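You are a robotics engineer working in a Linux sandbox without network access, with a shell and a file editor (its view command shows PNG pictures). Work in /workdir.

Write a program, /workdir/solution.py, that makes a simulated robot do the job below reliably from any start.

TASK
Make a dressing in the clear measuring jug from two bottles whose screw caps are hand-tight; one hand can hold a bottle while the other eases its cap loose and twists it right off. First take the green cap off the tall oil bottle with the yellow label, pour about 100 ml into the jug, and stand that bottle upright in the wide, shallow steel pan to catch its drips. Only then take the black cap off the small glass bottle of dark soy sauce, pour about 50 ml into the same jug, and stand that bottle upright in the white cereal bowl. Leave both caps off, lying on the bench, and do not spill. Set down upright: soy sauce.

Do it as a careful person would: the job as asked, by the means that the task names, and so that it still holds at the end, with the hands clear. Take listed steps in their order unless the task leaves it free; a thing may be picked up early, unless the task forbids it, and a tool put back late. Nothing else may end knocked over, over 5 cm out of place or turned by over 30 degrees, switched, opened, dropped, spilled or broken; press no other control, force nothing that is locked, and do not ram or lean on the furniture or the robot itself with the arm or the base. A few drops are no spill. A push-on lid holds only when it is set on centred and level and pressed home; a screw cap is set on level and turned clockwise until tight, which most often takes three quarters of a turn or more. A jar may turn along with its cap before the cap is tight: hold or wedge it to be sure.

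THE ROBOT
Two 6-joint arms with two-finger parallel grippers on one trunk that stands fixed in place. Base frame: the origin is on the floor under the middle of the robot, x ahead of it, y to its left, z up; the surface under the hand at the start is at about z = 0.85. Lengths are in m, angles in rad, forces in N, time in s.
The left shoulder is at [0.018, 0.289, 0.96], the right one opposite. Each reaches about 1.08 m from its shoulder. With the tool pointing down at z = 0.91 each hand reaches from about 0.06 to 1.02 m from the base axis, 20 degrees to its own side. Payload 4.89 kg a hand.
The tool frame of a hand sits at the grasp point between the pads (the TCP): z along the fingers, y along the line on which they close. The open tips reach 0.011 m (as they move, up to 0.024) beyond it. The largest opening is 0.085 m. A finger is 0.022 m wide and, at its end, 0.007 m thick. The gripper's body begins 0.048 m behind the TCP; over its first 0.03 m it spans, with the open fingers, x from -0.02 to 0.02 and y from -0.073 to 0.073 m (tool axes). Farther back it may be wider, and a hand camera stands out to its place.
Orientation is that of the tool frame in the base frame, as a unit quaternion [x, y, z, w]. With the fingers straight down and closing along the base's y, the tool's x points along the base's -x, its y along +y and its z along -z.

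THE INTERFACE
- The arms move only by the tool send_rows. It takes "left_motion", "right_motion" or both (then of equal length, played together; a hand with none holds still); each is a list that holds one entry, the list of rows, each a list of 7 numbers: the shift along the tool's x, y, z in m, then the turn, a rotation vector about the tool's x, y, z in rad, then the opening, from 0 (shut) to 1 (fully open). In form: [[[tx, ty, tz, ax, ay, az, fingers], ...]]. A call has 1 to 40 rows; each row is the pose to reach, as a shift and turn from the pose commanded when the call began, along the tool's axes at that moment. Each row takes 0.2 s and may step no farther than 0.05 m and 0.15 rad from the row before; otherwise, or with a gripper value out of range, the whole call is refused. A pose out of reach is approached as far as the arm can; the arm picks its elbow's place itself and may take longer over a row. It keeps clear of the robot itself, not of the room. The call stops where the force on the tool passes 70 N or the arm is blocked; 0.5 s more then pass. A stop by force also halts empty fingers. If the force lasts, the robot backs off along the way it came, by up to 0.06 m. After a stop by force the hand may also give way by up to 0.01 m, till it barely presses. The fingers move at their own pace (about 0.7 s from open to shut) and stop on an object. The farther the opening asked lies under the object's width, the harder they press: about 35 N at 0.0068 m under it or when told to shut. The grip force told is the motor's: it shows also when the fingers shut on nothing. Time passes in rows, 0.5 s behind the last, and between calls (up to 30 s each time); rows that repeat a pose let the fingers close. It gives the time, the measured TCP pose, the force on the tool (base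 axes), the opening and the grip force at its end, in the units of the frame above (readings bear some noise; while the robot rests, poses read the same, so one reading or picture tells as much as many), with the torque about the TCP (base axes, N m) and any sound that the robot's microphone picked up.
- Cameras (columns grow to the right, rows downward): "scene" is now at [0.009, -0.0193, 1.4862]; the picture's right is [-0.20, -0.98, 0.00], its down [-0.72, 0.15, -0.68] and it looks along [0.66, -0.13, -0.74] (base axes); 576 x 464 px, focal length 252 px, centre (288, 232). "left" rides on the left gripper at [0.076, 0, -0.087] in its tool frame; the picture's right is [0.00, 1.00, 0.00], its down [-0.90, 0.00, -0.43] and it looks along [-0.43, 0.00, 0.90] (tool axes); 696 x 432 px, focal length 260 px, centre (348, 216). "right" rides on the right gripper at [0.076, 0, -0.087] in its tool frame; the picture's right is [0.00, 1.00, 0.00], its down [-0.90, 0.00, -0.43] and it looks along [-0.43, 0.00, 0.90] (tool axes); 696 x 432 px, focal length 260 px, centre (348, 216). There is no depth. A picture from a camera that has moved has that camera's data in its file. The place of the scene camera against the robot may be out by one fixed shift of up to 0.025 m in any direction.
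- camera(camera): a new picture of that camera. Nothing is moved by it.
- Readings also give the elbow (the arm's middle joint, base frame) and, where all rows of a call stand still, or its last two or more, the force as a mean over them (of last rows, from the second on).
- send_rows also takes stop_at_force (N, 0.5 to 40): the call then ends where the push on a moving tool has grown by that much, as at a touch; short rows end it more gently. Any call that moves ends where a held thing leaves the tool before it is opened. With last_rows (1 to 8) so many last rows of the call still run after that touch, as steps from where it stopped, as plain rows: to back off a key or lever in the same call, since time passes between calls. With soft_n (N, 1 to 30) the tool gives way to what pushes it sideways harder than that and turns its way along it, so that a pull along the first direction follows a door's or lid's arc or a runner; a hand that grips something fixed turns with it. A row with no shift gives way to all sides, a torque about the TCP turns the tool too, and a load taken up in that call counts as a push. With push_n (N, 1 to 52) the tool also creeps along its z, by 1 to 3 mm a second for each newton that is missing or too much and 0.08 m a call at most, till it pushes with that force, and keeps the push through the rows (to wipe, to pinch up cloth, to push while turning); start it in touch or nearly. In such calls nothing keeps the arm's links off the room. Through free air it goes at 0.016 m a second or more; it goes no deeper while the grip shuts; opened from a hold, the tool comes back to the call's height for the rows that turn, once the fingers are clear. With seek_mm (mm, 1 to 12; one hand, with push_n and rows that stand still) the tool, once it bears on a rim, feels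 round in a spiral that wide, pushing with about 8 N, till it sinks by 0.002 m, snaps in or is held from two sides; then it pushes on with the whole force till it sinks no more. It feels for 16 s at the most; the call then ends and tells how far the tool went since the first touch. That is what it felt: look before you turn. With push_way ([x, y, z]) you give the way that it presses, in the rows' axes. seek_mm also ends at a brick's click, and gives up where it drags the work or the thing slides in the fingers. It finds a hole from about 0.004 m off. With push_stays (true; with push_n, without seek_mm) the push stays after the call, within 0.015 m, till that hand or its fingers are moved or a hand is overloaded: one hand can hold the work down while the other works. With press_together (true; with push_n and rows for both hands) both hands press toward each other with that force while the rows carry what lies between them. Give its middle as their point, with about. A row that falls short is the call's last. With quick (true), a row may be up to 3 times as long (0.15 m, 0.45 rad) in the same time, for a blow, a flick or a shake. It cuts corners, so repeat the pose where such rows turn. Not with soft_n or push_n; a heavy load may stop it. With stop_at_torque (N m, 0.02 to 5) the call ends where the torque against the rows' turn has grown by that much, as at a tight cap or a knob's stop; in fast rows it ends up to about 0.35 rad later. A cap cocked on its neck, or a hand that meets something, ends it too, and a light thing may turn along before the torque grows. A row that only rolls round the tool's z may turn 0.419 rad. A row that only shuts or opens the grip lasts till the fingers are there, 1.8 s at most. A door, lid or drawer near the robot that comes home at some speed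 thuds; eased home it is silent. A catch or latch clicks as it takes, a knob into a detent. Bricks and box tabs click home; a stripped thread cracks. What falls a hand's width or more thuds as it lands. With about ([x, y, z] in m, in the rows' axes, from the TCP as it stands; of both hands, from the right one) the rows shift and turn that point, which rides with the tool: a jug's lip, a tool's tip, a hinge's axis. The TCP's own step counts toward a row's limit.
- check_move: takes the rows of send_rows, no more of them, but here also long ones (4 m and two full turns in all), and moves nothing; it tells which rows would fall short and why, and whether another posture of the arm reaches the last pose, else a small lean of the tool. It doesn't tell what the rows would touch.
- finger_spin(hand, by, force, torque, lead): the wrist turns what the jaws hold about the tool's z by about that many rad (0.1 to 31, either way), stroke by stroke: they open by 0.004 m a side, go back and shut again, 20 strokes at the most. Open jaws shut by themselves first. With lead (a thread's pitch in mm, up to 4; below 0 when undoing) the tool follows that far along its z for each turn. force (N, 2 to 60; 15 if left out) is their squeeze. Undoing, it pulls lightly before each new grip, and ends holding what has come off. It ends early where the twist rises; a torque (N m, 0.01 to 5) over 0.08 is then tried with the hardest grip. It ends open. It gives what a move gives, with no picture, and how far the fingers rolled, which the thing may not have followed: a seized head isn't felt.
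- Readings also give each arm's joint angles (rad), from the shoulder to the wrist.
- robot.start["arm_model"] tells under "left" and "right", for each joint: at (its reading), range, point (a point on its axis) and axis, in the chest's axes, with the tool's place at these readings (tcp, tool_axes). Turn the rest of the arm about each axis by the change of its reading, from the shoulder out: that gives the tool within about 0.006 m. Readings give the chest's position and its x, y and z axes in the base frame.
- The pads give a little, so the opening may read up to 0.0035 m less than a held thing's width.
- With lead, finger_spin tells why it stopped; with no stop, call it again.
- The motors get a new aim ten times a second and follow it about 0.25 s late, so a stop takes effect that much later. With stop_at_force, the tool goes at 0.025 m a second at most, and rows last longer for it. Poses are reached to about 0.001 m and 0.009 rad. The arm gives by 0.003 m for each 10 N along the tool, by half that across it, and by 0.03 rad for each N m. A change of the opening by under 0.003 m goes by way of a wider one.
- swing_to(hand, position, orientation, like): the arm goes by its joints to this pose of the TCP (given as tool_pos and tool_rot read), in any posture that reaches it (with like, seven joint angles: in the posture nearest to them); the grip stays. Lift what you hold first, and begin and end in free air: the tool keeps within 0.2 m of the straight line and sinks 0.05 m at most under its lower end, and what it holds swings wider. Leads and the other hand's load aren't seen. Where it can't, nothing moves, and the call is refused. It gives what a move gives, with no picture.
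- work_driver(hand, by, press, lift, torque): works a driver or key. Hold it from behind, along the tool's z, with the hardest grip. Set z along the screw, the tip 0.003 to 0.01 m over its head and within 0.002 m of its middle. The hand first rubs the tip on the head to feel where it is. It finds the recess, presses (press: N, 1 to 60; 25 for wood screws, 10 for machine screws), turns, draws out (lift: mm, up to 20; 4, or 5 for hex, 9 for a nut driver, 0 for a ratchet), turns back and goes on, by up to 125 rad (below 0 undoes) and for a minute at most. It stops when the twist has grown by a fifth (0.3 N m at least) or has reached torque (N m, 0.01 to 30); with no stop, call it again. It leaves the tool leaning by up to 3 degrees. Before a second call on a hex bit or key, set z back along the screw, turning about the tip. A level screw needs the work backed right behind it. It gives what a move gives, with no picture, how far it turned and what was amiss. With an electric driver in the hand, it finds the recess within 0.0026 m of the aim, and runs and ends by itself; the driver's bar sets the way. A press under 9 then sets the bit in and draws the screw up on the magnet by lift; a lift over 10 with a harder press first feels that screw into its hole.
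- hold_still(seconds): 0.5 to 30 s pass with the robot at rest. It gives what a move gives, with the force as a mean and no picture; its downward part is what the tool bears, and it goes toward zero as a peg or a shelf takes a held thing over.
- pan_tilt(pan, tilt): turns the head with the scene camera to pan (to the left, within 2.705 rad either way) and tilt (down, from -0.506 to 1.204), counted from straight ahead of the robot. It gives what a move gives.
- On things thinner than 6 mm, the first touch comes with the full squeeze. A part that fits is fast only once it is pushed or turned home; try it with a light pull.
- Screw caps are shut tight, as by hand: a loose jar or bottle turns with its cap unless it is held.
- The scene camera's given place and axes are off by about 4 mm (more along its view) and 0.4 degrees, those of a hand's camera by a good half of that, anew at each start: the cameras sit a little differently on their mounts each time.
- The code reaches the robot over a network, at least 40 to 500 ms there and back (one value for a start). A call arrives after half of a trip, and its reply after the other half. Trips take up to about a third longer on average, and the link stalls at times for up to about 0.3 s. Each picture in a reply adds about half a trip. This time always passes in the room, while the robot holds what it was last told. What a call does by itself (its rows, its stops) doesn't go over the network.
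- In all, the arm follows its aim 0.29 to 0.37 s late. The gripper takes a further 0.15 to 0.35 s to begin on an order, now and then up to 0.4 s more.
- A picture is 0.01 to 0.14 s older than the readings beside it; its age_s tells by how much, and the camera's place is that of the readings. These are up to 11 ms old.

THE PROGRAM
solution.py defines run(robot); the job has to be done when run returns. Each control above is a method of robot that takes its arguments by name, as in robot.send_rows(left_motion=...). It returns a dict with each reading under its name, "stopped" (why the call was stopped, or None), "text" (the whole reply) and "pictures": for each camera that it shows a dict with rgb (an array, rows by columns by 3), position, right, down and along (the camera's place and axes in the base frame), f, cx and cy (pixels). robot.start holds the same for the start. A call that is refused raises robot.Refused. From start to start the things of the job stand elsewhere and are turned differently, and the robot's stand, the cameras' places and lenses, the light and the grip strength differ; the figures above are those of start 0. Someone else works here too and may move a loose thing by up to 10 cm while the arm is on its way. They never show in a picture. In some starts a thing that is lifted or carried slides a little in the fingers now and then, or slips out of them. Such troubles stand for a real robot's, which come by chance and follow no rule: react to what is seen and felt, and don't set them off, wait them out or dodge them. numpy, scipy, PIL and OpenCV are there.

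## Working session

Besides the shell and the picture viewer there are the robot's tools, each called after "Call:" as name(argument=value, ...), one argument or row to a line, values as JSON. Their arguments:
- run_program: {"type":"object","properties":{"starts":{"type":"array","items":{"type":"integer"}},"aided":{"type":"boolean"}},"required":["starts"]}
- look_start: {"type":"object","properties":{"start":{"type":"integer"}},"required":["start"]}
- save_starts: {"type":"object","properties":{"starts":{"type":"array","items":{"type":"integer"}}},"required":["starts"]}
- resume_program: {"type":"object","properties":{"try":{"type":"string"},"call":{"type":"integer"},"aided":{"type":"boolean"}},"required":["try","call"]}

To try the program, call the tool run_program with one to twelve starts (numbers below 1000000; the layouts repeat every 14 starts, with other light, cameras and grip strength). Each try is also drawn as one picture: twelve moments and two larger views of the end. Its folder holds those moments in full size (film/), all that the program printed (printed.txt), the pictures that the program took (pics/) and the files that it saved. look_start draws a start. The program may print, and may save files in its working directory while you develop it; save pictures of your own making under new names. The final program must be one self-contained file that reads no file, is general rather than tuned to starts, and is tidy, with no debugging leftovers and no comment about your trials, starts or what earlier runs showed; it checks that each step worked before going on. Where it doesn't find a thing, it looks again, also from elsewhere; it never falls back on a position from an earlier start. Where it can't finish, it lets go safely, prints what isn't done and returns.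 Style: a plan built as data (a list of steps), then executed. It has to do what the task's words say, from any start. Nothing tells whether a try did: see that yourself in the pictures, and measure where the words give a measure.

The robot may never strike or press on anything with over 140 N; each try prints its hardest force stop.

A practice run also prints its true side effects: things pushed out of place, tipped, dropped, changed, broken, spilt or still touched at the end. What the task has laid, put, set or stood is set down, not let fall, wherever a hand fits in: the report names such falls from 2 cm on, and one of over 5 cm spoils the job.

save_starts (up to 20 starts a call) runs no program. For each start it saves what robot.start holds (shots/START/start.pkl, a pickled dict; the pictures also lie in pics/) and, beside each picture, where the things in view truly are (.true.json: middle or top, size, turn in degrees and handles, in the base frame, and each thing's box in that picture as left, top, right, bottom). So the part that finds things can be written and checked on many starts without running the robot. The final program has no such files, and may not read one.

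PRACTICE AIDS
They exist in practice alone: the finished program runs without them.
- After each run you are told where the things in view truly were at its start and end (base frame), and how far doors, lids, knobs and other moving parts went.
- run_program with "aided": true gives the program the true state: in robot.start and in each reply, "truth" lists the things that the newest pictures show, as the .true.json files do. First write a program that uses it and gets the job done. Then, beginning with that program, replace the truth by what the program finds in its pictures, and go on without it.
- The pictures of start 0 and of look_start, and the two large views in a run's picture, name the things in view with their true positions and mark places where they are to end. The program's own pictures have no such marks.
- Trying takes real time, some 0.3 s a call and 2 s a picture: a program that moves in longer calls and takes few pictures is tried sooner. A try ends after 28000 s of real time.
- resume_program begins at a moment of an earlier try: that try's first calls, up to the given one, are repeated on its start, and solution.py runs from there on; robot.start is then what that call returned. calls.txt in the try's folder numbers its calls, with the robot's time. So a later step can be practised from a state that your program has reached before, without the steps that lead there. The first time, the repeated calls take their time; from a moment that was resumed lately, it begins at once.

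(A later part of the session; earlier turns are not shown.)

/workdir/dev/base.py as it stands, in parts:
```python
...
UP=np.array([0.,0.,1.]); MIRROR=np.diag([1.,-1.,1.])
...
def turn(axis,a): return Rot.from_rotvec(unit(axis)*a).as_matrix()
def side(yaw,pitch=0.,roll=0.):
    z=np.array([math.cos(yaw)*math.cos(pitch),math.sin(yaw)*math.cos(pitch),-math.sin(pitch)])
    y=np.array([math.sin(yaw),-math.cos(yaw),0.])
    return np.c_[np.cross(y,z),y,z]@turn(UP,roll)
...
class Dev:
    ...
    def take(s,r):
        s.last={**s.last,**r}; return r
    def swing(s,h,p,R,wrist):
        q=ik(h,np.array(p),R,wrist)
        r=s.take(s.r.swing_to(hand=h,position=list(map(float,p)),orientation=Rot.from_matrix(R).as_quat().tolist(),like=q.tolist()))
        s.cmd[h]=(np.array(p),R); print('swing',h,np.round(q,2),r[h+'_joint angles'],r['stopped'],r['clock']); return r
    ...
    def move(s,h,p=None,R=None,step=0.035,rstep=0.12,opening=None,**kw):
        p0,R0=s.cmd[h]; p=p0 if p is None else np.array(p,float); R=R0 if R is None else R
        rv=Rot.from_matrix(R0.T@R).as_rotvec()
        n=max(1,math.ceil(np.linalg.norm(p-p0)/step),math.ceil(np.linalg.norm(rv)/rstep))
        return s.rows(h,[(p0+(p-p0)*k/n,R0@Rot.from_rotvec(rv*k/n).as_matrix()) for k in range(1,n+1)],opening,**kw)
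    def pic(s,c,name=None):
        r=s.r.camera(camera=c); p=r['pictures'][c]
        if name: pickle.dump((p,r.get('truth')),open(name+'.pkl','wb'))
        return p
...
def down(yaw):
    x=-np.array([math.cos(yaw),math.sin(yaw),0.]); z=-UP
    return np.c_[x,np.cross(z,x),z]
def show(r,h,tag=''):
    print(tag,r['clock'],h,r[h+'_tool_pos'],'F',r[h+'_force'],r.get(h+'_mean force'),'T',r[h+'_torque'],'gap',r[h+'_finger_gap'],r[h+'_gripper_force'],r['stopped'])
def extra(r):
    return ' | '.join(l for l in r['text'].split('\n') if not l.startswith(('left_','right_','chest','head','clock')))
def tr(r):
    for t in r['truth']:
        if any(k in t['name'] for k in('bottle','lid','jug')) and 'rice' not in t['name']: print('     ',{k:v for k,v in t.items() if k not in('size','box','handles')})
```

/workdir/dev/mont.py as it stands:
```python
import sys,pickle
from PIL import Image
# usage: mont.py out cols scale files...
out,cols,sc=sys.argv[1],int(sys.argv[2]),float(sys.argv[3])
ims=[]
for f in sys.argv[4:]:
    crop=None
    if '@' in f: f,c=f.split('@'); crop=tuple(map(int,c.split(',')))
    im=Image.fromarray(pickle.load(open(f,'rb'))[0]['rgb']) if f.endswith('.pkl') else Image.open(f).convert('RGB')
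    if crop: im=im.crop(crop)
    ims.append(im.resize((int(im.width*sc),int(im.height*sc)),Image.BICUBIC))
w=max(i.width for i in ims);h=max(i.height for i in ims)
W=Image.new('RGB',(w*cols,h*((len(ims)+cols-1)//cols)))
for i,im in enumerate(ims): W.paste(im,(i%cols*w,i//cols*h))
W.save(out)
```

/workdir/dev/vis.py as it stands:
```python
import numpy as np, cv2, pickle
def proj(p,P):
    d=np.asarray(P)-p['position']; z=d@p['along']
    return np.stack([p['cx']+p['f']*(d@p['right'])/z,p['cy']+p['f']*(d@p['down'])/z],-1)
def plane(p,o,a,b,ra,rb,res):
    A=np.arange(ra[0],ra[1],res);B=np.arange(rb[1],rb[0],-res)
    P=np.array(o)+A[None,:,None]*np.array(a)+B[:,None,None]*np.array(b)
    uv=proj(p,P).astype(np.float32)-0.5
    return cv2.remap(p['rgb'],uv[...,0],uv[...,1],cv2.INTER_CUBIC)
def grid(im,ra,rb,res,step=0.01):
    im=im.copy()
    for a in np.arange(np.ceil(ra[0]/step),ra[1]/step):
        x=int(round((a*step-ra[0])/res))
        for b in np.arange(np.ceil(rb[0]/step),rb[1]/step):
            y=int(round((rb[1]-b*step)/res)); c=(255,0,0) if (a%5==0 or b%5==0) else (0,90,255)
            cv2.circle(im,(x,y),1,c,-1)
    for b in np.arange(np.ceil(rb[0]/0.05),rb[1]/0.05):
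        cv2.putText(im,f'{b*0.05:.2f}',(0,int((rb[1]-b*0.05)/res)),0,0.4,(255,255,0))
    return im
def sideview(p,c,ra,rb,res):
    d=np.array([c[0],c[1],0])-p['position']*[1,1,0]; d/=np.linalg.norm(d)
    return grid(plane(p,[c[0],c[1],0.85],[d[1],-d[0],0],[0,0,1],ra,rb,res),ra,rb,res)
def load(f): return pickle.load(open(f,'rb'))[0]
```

View /workdir/m.png

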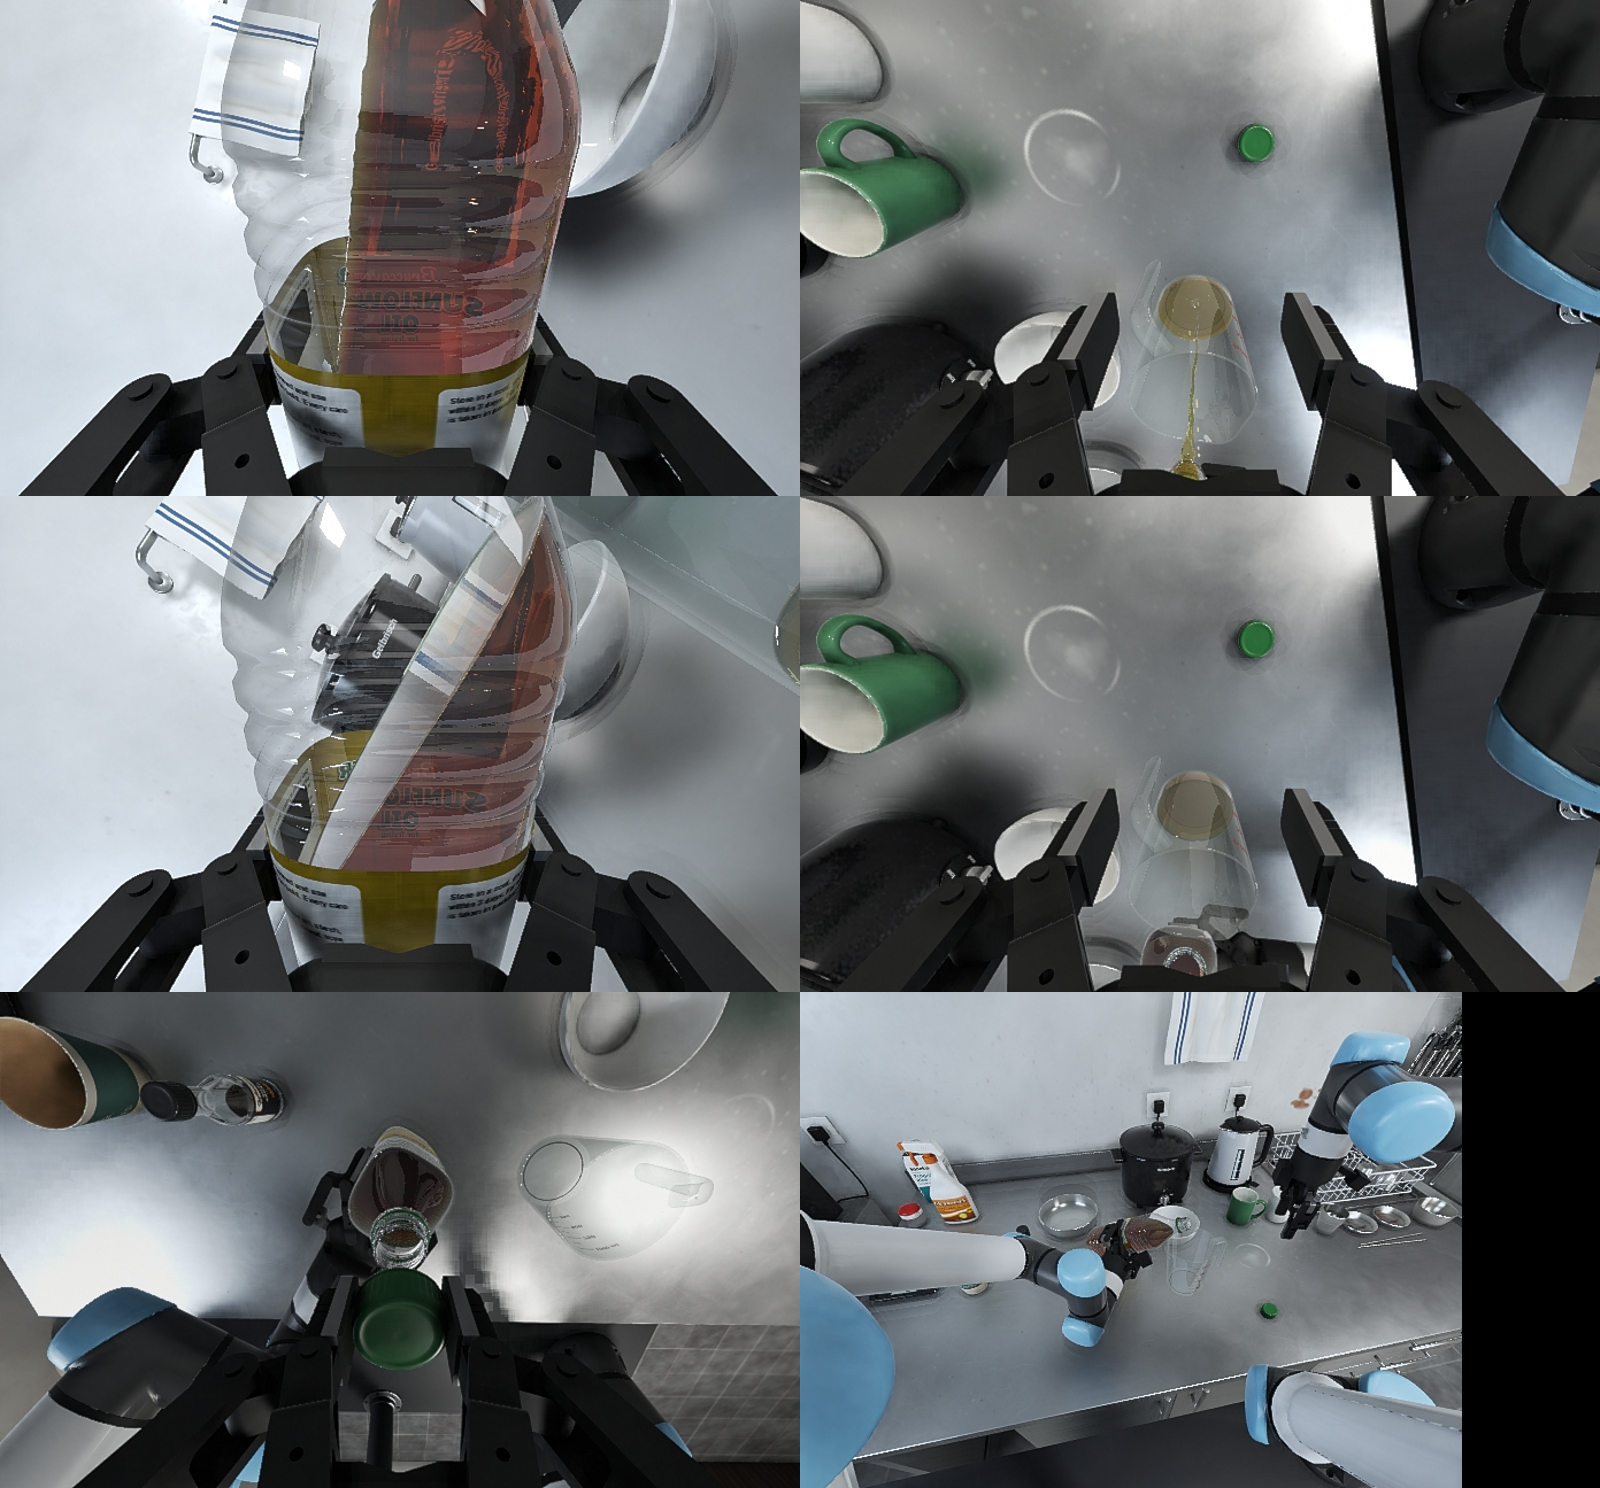

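```bash
cd /workdir/dev; cat > e4.py <<'E'
def run(robot):
    d=Dev(robot); d.open['left']=0; d.open['right']=1
    d.move('right',[0.40,-0.40,1.25],down(0.5))
    psi=np.radians(-30)
    d.move('left',[0.55,-0.05,1.1],side(psi),rstep=0.08)
    d.move('left',[0.60,0.0,1.25],side(psi)); 
    psi=np.radians(10)
    d.move('left',[0.78,0.045,1.25],side(psi)); d.move('left',[0.78,0.045,1.0]); d.pic('left','panl'); d.pic('scene','pans')
    r=d.move('left',[0.78,0.045,0.95],stop_at_force=5); show(r,'left','pan'); show(robot.hold_still(seconds=1),'left')
    r=d.move('left',opening=1.0); p,R=d.cmd['left']; d.move('left',p-0.09*R[:,2]); tr(robot.camera(camera='scene'))
    d.move('left',p-0.09*R[:,2]+[0,0,0.28]); d.move('left',[0.5,0.35,1.25],side(-0.3,0.3))
    cap=np.array([0.553,0.14,1.027])
    d.move('right',cap+[0,0,.2],down(0.8)); d.move('right',cap+[0,0,.08]); d.pic('right','soytop'); d.move('right',cap+[0,0,0.010],opening=0.7)
    r=d.move('right',opening=0.0); show(r,'right','cap grip')
    r=d.move('right',cap+[0,0,0.028],step=0.01); show(r,'right','lift')
    show(robot.hold_still(seconds=10),'right','weigh')
    spot=np.array([0.48,-0.03,1.027]); psi=np.radians(-40); pit=np.radians(12)
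    d.move('right',spot+[0,0,0.028],step=0.02)
    r=d.move('right',spot+[0,0,0.0],stop_at_force=3); show(r,'right','set'); 
    R=side(psi,pit); g=np.array([0.48,-0.03,0.85+0.085])
    r=d.move('left',g-0.1*R[:,2]+[0,0,0.14],R); print(extra(r))
    d.move('left',g-0.08*R[:,2]); d.pic('left','pre')
    r=d.move('left',g,stop_at_force=6); show(r,'left','in')
    r=d.move('left',opening=0.0); show(r,'left','grip'); show(r,'right')
    d.pic('scene','both'); d.pic('left','held')
    r=d.take(robot.finger_spin(hand='right',by=-14,force=30,torque=2.0,lead=-3)); show(r,'right','spin'); show(r,'left'); print(extra(r)); print(r['right_joint angles'])
    tr(robot.camera(camera='scene')); d.pic('right','spun')
    d.cmd['right']=d.pose('right')
    p,R=d.cmd['right']
    r=d.move('right',p+[0,0,0.05],step=0.01); show(r,'right','cap up'); d.pic('right','capup')
    d.move('right',[0.35,-0.1,1.1],R@turn(UP,1.0))
    d.move('right',[0.30,-0.3,1.1]); d.move('right',[0.30,-0.3,0.90]); d.pic('right','caplow')
    r=d.move('right',[0.30,-0.3,0.86],stop_at_force=4); show(r,'right','cap down'); 
    r=d.move('right',opening=0.8); d.move('right',[0.30,-0.3,1.1]); d.pic('right','capset')
    p,R=d.cmd['left']
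    r=d.move('left',p+[0,0,0.12],step=0.015); show(r,'left','lift')
    jug=np.array([0.468,-0.246,0.995]); R0=side(psi,pit); y=R0[:,1]; ax=np.cross(UP,y)
    lip=R0.T@(np.array([0,0,0.183-0.085])+0.01*y)
    def pose(a,dz=0.035,back=0.02):
        R=turn(ax,a)@R0; return jug+[0,0,dz]-back*y-R@lip,R
    d.swing('right',[0.45,-0.40,1.05],side(1.4,0.4),-1) if 0 else d.move('right',[0.43,-0.36,1.12],down(1.2)@turn([0,1,0],0.25))
    d.move('left',*pose(np.radians(50),0.07,0.04),rstep=0.06); d.move('left',*pose(np.radians(70)),rstep=0.05,step=0.01)
    d.pic('left','p60l'); d.pic('right','p60r'); d.pic('scene','p60s')
    w0=robot.hold_still(seconds=30); show(w0,'left','w70')
    for a in np.arange(78,110,2):
        r=d.move('left',*pose(np.radians(a)))
        d.pic('right',f'p{a}r')
        r=robot.hold_still(seconds=3); print(a,r['left_mean force'],end=' ')
        r=robot.hold_still(seconds=15); print(r['left_mean force'])
        if r['left_mean force'][2]-w0['left_mean force'][2]>0.8: break
    d.move('left',*pose(np.radians(60)),rstep=0.05)
    show(robot.hold_still(seconds=30),'left','weigh')
    d.pic('left','afterl'); d.pic('right','afterr')
    d.move('left',[0.55,-0.1,1.1],R0,rstep=0.08); d.move('right',[0.4,-0.45,1.25],down(0.5))
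    d.move('left',[0.642,-0.261,1.1],side(np.radians(-55),pit)); d.move('left',[0.642,-0.261,0.97]); d.pic('left','bowll'); d.pic('right','bowlr')
    r=d.move('left',[0.642,-0.261,0.92],stop_at_force=3); show(r,'left','bowl'); 
    r=d.move('left',opening=0.85); p,R=d.cmd['left']; d.move('left',p-0.07*R[:,2]+[0,0,0.01]); tr(robot.camera(camera='scene'))
    d.move('left',p-0.09*R[:,2]+[0,0,0.28]); d.move('left',[0.5,0.25,1.25],side(-0.3,0.3))
    d.move('right',[0.45,-0.15,1.25],down(0)@turn([0,1,0],-1.2)); d.pic('right','trunk')
    d.move('left',[0.45,0.15,1.25],side(-1.4,0.0));d.pic('left','other')
E
cat base.py e4.py > ../solution.py
```

```text
(no output)
```

Call:
resume_program(
  try="005_start0",
  call=99,
  aided=true,
)

```text
start 0: the program ran to its end; ended at 852 s after 135 calls; force stops 0; side effects: soy sauce tipped; picture: runs/006_start0/film.png
truly, at the start (base frame, m): sunflower oil bottle middle [0.569, -0.087, 0.986], turned 86.0 degrees; measuring jug middle [0.47, -0.26, 0.922], turned -83.0 degrees; shallow pan top [0.78, 0.045, 0.854], turned -87.0 degrees; soy sauce bottle middle [0.553, 0.14, 0.941], turned 24.0 degrees; bowl top [0.642, -0.261, 0.858], turned 179.0 degrees; lid middle [0.553, 0.14, 1.027], turned 24.0 degrees; lid middle [0.569, -0.087, 1.117], turned 86.0 degrees; used noodle cup middle [0.57, 0.31, 0.902], turned -90.0 degrees
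truly, at the end (base frame, m): sunflower oil bottle middle [0.791, 0.042, 0.99], turned 102.0 degrees; measuring jug middle [0.47, -0.26, 0.922], turned -83.0 degrees; shallow pan top [0.78, 0.045, 0.854], turned -88.0 degrees; soy sauce bottle middle [0.455, 0.122, 0.873], turned 100.0 degrees; bowl top [0.641, -0.261, 0.858], turned 177.0 degrees; lid middle [0.371, 0.107, 0.873], turned 100.0 degrees; used noodle cup middle [0.57, 0.31, 0.902], turned -90.0 degrees; cereal bowl middle [0.641, -0.261, 0.884], turned 177.0 degrees
truly, parts that move: rice cooker heat dial turns from 210 (shut) to 0 (open) degrees: 210 at the start, 210 to 210 on the way, 210 at the end; right stock cupboard door turns from 0 (shut) to 108 (open) degrees: 0 at the start, 0 to 0 on the way, 0 at the end; spray bottle trigger turns from 0 (shut) to 20 (open) degrees: -0 at the start, -0 to -0 on the way, -0 at the end; kettle lid turns from 0 (shut) to 82 (open) degrees: -0 at the start, -0 to -0 on the way, -0 at the end; kettle switch turns from 0 (shut) to 14 (open) degrees: 0 at the start, 0 to 0 on the way, 0 at the end
ped in row 2 (right hand): the force on the tool changed by as much as was asked; the commanded pose now lies on the row's line, as far along as the tool got
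cap down 417.9 right [0.2999, -0.2997, 0.874] F [0.6, 0.0, 1.1] None T [-0.02, 0.02, -0.04] gap 0.0001 28.3 stopped in row 2 (right hand): the force on the tool changed by as much as was asked; the commanded pose now lies on the row's line, as far along as the tool got
lift 424.2 left [0.4778, -0.0323, 1.0568] F [-0.2, 0.4, 0.4] None T [0.01, 0.04, 0.0] gap 0.0004 27.9 None
w70 464.3 left [0.5422, -0.1581, 1.0057] F [-0.2, -0.6, 0.6] [0.05, -0.01, -0.02] T [0.01, 0.02, -0.03] gap 0.0004 28.2 None
78 [-0.09, -0.08, 0.12] [0.0, -0.02, -0.03]
80 [0.09, 0.07, -0.01] [0.0, 0.0, 0.06]
82 [0.08, -0.06, -0.01] [0.03, -0.01, -0.06]
84 [0.02, 0.15, -0.12] [0.02, 0.06, 0.04]
86 [0.03, 0.13, 0.21] [0.0, -0.02, 0.04]
88 [-0.04, -0.07, 0.07] [-0.03, 0.04, -0.05]
90 [0.07, -0.15, -0.02] [-0.04, -0.01, 0.0]
92 [-0.01, -0.07, -0.09] [0.01, -0.03, 0.03]
94 [0.12, -0.01, 0.03] [0.06, -0.08, 0.05]
96 [0.04, 0.05, 0.03] [0.03, -0.02, 0.01]
98 [0.0, 0.12, -0.02] [-0.04, -0.01, 0.07]
100 [0.0, -0.07, 0.08] [-0.02, 0.03, 0.03]
102 [-0.07, -0.05, 0.03] [-0.01, -0.09, 0.01]
104 [0.12, 0.1, -0.09] [0.03, -0.03, -0.03]
106 [0.19, -0.08, -0.11] [-0.02, 0.04, 0.0]
108 [-0.06, -0.16, -0.07] [0.0, -0.05, -0.01]
weigh 824.5 left [0.5384, -0.163, 0.9896] F [0.3, 0.4, 0.4] [-0.01, -0.03, -0.02] T [0.01, -0.05, 0.02] gap 0.0004 28.2 None
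STOP stopped in row 2 (left hand): the force on the tool changed by as much as was asked; the commanded pose now lies on the row's line, as far along as the tool got
bowl 837.2 left [0.6428, -0.2638, 0.9225] F [0.3, 1.4, 0.6] None T [0.05, -0.01, -0.02] gap 0.0004 27.8 stopped in row 2 (left hand): the force on the tool changed by as much as was asked; the commanded pose now lies on the row's line, as far along as the tool got
      {'name': 'sunflower oil bottle', 'centre': [0.791, 0.042, 0.99], 'yaw': 102.0, 'tilt': 0, 'foot_top_z': [0.854, 1.127]}
      {'name': 'measuring jug', 'centre': [0.47, -0.26, 0.922], 'yaw': -83.0, 'tilt': 0, 'foot_top_z': [0.85, 0.995]}
      {'name': 'soy sauce bottle', 'centre': [0.455, 0.122, 0.873], 'yaw': 100.0, 'tilt': 90, 'foot_top_z': [0.846, 0.9]}
      {'name': 'lid', 'centre': [0.337, -0.426, 0.859], 'yaw': -58.0, 'tilt': 0, 'foot_top_z': [0.85, 0.868]}
      {'name': 'lid', 'centre': [0.371, 0.107, 0.873], 'yaw': 100.0, 'tilt': 90, 'foot_top_z': [0.857, 0.889]}
```

```bash
cd /workdir/runs/006_start0; head -32 printed.txt | cut -c1-200 | grep -v "measuring"; head -30 calls.txt | tail -5; wc -l calls.txt;  python3 ../../dev/mont.py /workdir/m.png 3 0.85 panl.pkl pans.pkl soytop.pkl pre.pkl trunk.pkl other.pkl
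```

```text
STOP stopped in row 2 (left hand): the arm was blocked (forearm on something outside); the commanded pose is now the measured one
pan 357.5 left [0.7896, 0.0425, 0.9897] F [0.4, 0.0, -8.4] None T [0.02, -0.01, 0.01] gap 0.0754 34.0 stopped in row 2 (left hand): the arm was blocked (forearm on something outside); the commanded po
 359.1 left [0.7897, 0.0425, 0.9892] F [0.7, -0.7, -9.0] [0.14, -0.17, -8.7] T [-0.04, -0.05, 0.03] gap 0.0754 34.6 None
      {'name': 'sunflower oil bottle', 'centre': [0.791, 0.042, 0.99], 'yaw': 102.0, 'tilt': 0, 'foot_top_z': [0.854, 1.127]}
      {'name': 'soy sauce bottle', 'centre': [0.452, 0.122, 0.875], 'yaw': 107.0, 'tilt': 92, 'foot_top_z': [0.844, 0.905]}
      {'name': 'lid', 'centre': [0.367, 0.108, 0.872], 'yaw': 107.0, 'tilt': 92, 'foot_top_z': [0.855, 0.889]}
      {'name': 'lid', 'centre': [0.337, -0.426, 0.859], 'yaw': -58.0, 'tilt': 0, 'foot_top_z': [0.85, 0.868]}
      {'name': 'spray bottle', 'centre': [0.87, 0.4, 0.985], 'yaw': -90.0, 'tilt': 0, 'foot_top_z': [0.85, 1.12]}
cap grip 376.2 right [0.5515, 0.1398, 1.033] F [0.7, 0.4, -0.4] [-0.22, -0.17, -0.03] T [-0.02, 0.02, 0.0] gap 0.0001 28.3 None
lift 377.3 right [0.5515, 0.1398, 1.0517] F [-0.4, 0.3, 0.2] None T [-0.04, -0.02, 0.01] gap 0.0001 28.4 None
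weigh 387.9 right [0.5515, 0.1399, 1.0516] F [-1.3, -0.1, 0.0] [0.05, 0.15, 0.04] T [0.01, 0.03, -0.01] gap 0.0001 28.6 None
set 392.5 right [0.4793, -0.0303, 1.0254] F [0.2, 0.3, 0.3] None T [0.03, 0.01, 0.0] gap 0.0001 28.1 None
left joints allow a turn about the tool's z of: [2.967, -2.967] | hardest press of base, trunk or arm so far: 67 N | stops so far: 1
in 401.3 left [0.4794, -0.0309, 0.9364] F [-0.5, 0.1, 0.6] None T [-0.03, 0.02, 0.02] gap 0.085 0.0 None
grip 404.0 left [0.4796, -0.0309, 0.9357] F [-0.1, 0.0, 0.5] [0.09, -0.08, -0.19] T [-0.01, 0.01, 0.01] gap 0.0004 28.4 None
 404.0 right [0.4793, -0.0302, 1.0255] F [-0.3, 0.0, 0.4] [-0.07, 0.08, 0.0] T [0.05, -0.02, 0.01] gap 0.0001 28.5 None
spin 406.6 right [0.4793, -0.0302, 1.0255] F [-1.2, 0.0, -0.8] [0.08, 0.03, 0.07] T [0.0, -0.05, 0.0] gap 0.0001 28.2 the jaws are shut, and hold nothing
 406.6 left [0.4796, -0.0309, 0.9357] F [-0.5, 0.9, -0.5] [0.09, 0.1, 0.07] T [0.01, 0.0, -0.02] gap 0.0004 28.5 the jaws are shut, and hold nothing
hardest press of base, trunk or arm so far: 67 N | stops so far: 1 | fingers rolled: 0.0 | strokes: 0 | stopped: the jaws are shut, and hold nothing
[0.515, 0.192, 0.0, 1.662, 1.852, 1.578, -0.286]
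      {'name': 'sunflower oil bottle', 'centre': [0.791, 0.042, 0.99], 'yaw': 102.0, 'tilt': 0, 'foot_top_z': [0.854, 1.127]}
      {'name': 'soy sauce bottle', 'centre': [0.455, 0.122, 0.873], 'yaw': 100.0, 'tilt': 90, 'foot_top_z': [0.846, 0.9]}
      {'name': 'lid', 'centre': [0.371, 0.107, 0.873], 'yaw': 100.0, 'tilt': 90, 'foot_top_z': [0.857, 0.889]}
      {'name': 'lid', 'centre': [0.337, -0.426, 0.859], 'yaw': -58.0, 'tilt': 0, 'foot_top_z': [0.85, 0.868]}
cap up 408.9 right [0.4787, -0.0311, 1.0756] F [0.0, -0.2, -0.8] None T [0.0, -0.03, -0.01] gap 0.0001 28.6 None
STOP stopped in row 2 (right hand): the force on the tool changed by as much as was asked; the commanded pose now lies on the row's line, as far along as the tool got
cap down 417.9 right [0.2999, -0.2997, 0.874] F [0.6, 0.0, 1.1] None T [-0.02, 0.02, -0.04] gap 0.0001 28.3 stopped in row 2 (right hand): the force on the tool changed by as much as was asked; the co
lift 424.2 left [0.4778, -0.0323, 1.0568] F [-0.2, 0.4, 0.4] None T [0.01, 0.04, 0.0] gap 0.0004 27.9 None
w70 464.3 left [0.5422, -0.1581, 1.0057] F [-0.2, -0.6, 0.6] [0.05, -0.01, -0.02] T [0.01, 0.02, -0.03] gap 0.0004 28.2 None
78 [-0.09, -0.08, 0.12] [0.0, -0.02, -0.03]
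26 63.8 s send_rows
27 65.4 s send_rows
28 67.5 s send_rows
29 67.5 s camera
30 67.7 s camera
234 calls.txt
```

View /workdir/m.png

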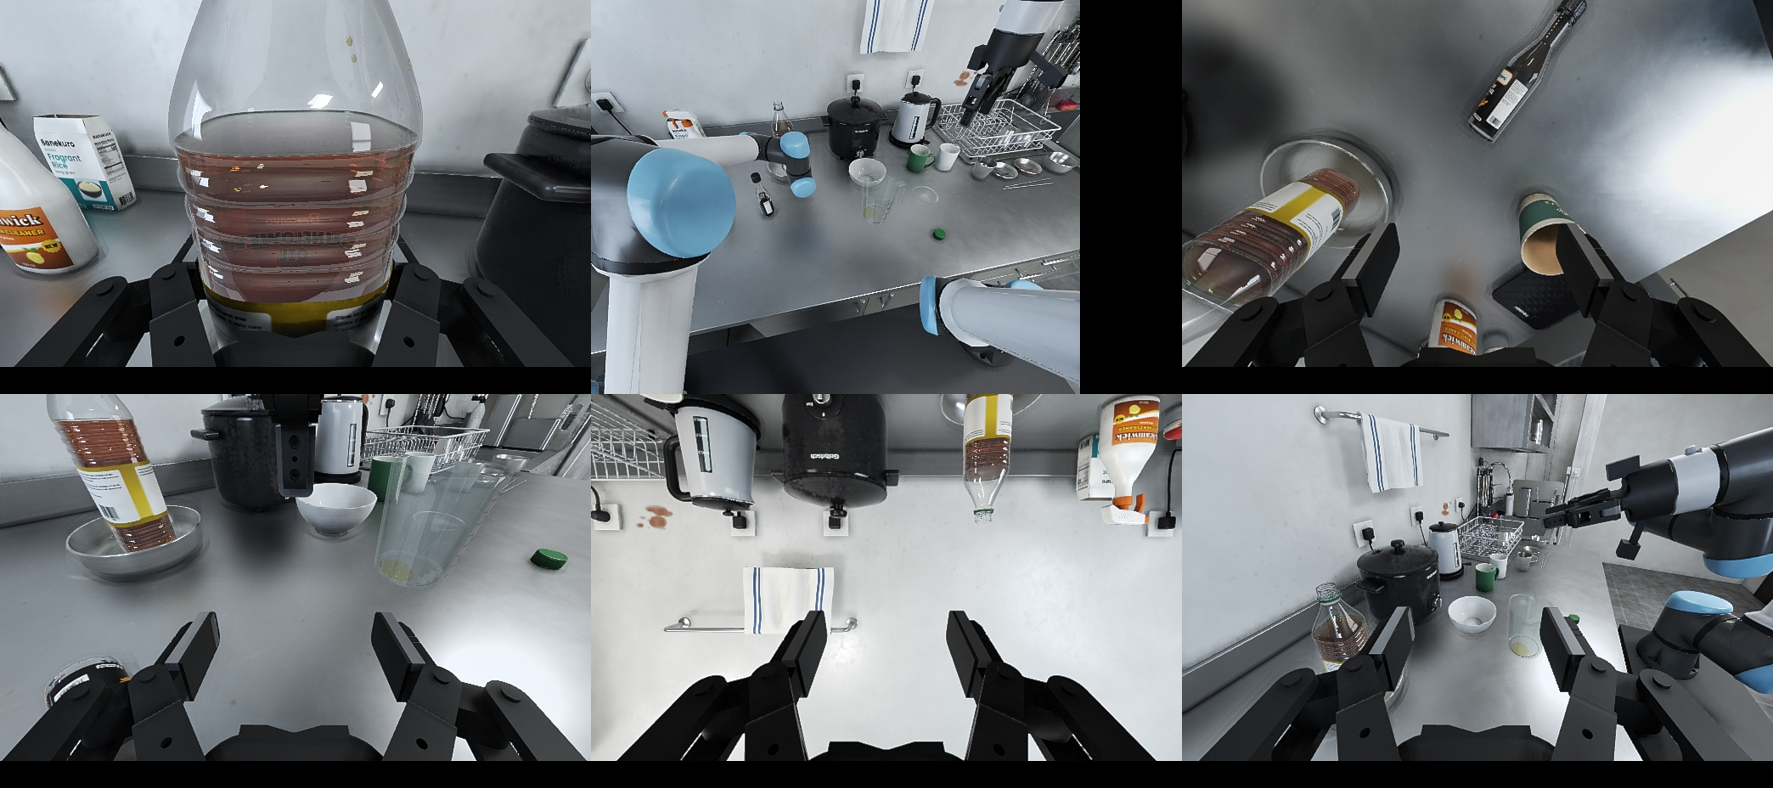

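```bash
cd /workdir/dev; cat > e5.py <<'E'
def run(robot):
    d=Dev(robot)
    d.move('right',[0.36,-0.3,1.3])
    d.swing('left',[0.6,0.2,1.2],side(0,0.0),-1)
    r=d.move('left',[0.62,0.2,1.2]); 
    d.swing('right',[0.46,-0.08,1.26],side(1.45,-0.2),-1)
    def snap(n):
        p=d.pic('right'); pickle.dump((p,d.pose('left'),d.last['left_joint angles']),open(n+'.pkl','wb'))
    snap('a')
    d.move('left',R=side(0,0,np.pi/2)); snap('b')
    d.move('left',opening=0.42); snap('c')
    d.move('left',R=side(0,0,0)); 
    d.move('right',[0.46,-0.12,1.25],side(2.3,0.0)); snap('d')
    d.move('right',[0.46,-0.3,1.25],side(1.0,0.2)); 
    d.move('left',[0.50,0.15,1.25],side(-1.2,0.0)); d.move('left',[0.45,0.1,1.25],side(-2.2,0.0)); d.pic('left','e')
E
cat base.py e5.py > ../solution.py
```

```text
(no output)
```

Call:
run_program(
  starts=[0],
  aided=true,
)

```text
start 0: the program ran to its end; ended at 29 s after 16 calls; force stops 0; side effects: none; picture: runs/007_start0/film.png
truly, at the start (base frame, m): sunflower oil bottle middle [0.569, -0.087, 0.986], turned 86.0 degrees; measuring jug middle [0.47, -0.26, 0.922], turned -83.0 degrees; shallow pan top [0.78, 0.045, 0.854], turned -87.0 degrees; soy sauce bottle middle [0.553, 0.14, 0.941], turned 24.0 degrees; bowl top [0.642, -0.261, 0.858], turned 179.0 degrees; lid middle [0.553, 0.14, 1.027], turned 24.0 degrees; lid middle [0.569, -0.087, 1.117], turned 86.0 degrees; used noodle cup middle [0.57, 0.31, 0.902], turned -90.0 degrees
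truly, at the end (base frame, m): sunflower oil bottle middle [0.569, -0.087, 0.986], turned 86.0 degrees; measuring jug middle [0.47, -0.26, 0.922], turned -83.0 degrees; shallow pan top [0.78, 0.045, 0.854], turned -87.0 degrees; soy sauce bottle middle [0.553, 0.14, 0.941], turned 24.0 degrees; bowl top [0.642, -0.261, 0.858], turned 179.0 degrees; lid middle [0.569, -0.087, 1.117], turned 86.0 degrees; lid middle [0.553, 0.14, 1.027], turned 24.0 degrees; cereal bowl middle [0.642, -0.261, 0.884], turned 179.0 degrees; used noodle cup middle [0.57, 0.31, 0.902], turned -90.0 degrees
truly, parts that move: kitchen scale tare button slides from 0 (shut) to 2 (open) mm: -0 at the start, -0 to -0 on the way, -0 at the end; spray bottle trigger turns from 0 (shut) to 20 (open) degrees: -0 at the start, -0 to -0 on the way, -0 at the end
swing left [ 0.27 -0.09  0.    1.87  0.21 -1.84  0.  ] [0.265, -0.089, 0.0, 1.873, 0.211, -1.834, 0.003] None 6.4
swing right [-0.08 -0.24  0.    2.18  1.74 -0.2   1.37] [-0.08, -0.244, 0.0, 2.178, 1.717, -0.206, 1.353] None 10.2
```

```bash
cd /workdir/dev; python3 - <<'E'
from vis import *
R='/workdir/runs/007_start0/'
ims=[]
for n in 'abc':
    p,(t,Rr),q=pickle.load(open(R+n+'.pkl','rb'))
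    ra,rb=((-.34,.04),(-.11,.17)) if n=='a' else ((-.16,.04),(-.1,.1))
    im=plane(p,t,[1,0,0],[0,0,1],ra,rb,.0004)
    im=(255*(im/255.)**0.6).astype(np.uint8)
    ims.append(grid(im,ra,rb,.0004))
W=np.zeros((1130,1700,3),np.uint8)
W[:ims[0].shape[0],:ims[0].shape[1]]=ims[0]
W[:ims[1].shape[0],960:960+ims[1].shape[1]]=ims[1]
W[510:510+ims[2].shape[0],960:960+ims[2].shape[1]]=ims[2]
W[698:1130,:696]=load(R+'e.pkl')['rgb']
cv2.imwrite('/workdir/m.png',W[:,:1470,::-1])
E
```

```text
(no output)
```

View /workdir/m.png

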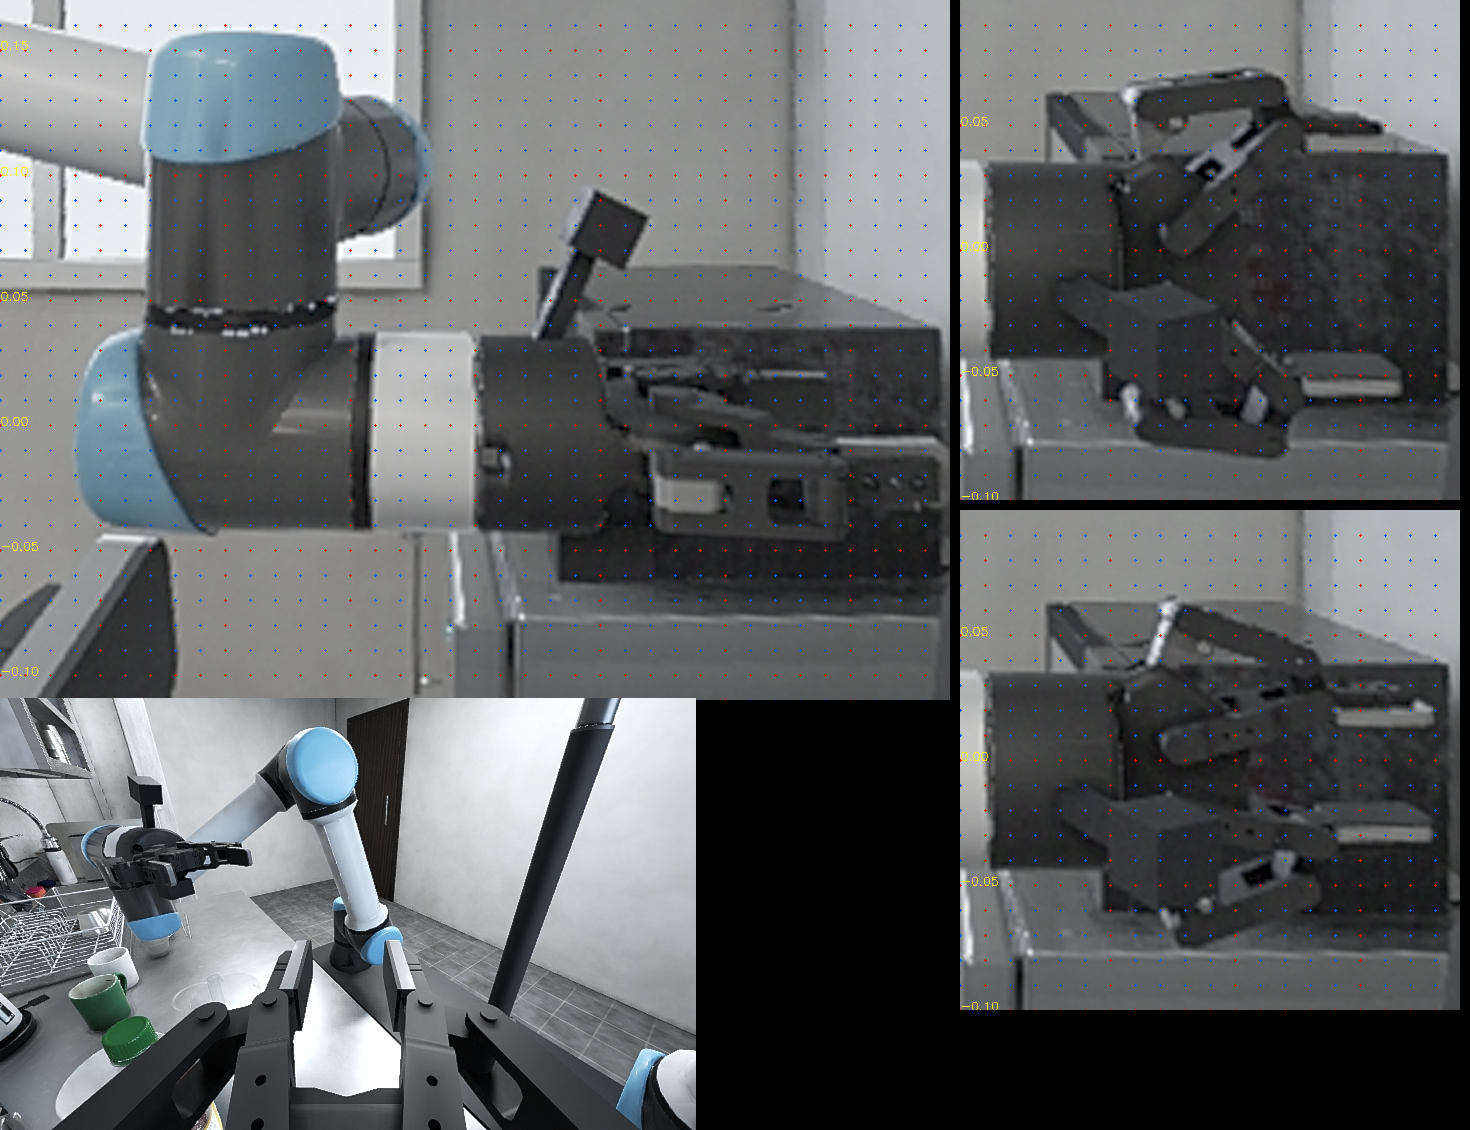

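```bash
cd /workdir/dev; cat > e6.py <<'E'
def run(robot):
    d=Dev(robot); out=[]
    def snap(h):
        r=robot.camera(camera=h); out.append((h,r['pictures'][h],r['truth'],{k:d.last[k] for k in('left_joint angles','right_joint angles')}))
    def tilt(yaw,t): return down(yaw)@turn([0,1,0],-t)
    d.move('right',[0.36,-0.27,1.32],down(0)); d.move('left',[0.33,0.22,1.32],down(0)); snap('left'); snap('right')
    d.move('left',[0.52,0.32,1.32],tilt(0,0.1)); snap('left')
    d.move('right',[0.46,-0.06,1.32],down(0)); snap('right')
    d.move('right',[0.62,-0.22,1.30],tilt(0,0.1)); snap('right')
    d.move('left',[0.72,0.16,1.30],tilt(0,0.25)); snap('left')
    pickle.dump(out,open('survey.pkl','wb'))
E
cat base.py e6.py > ../solution.py
```

```text
(no output)
```

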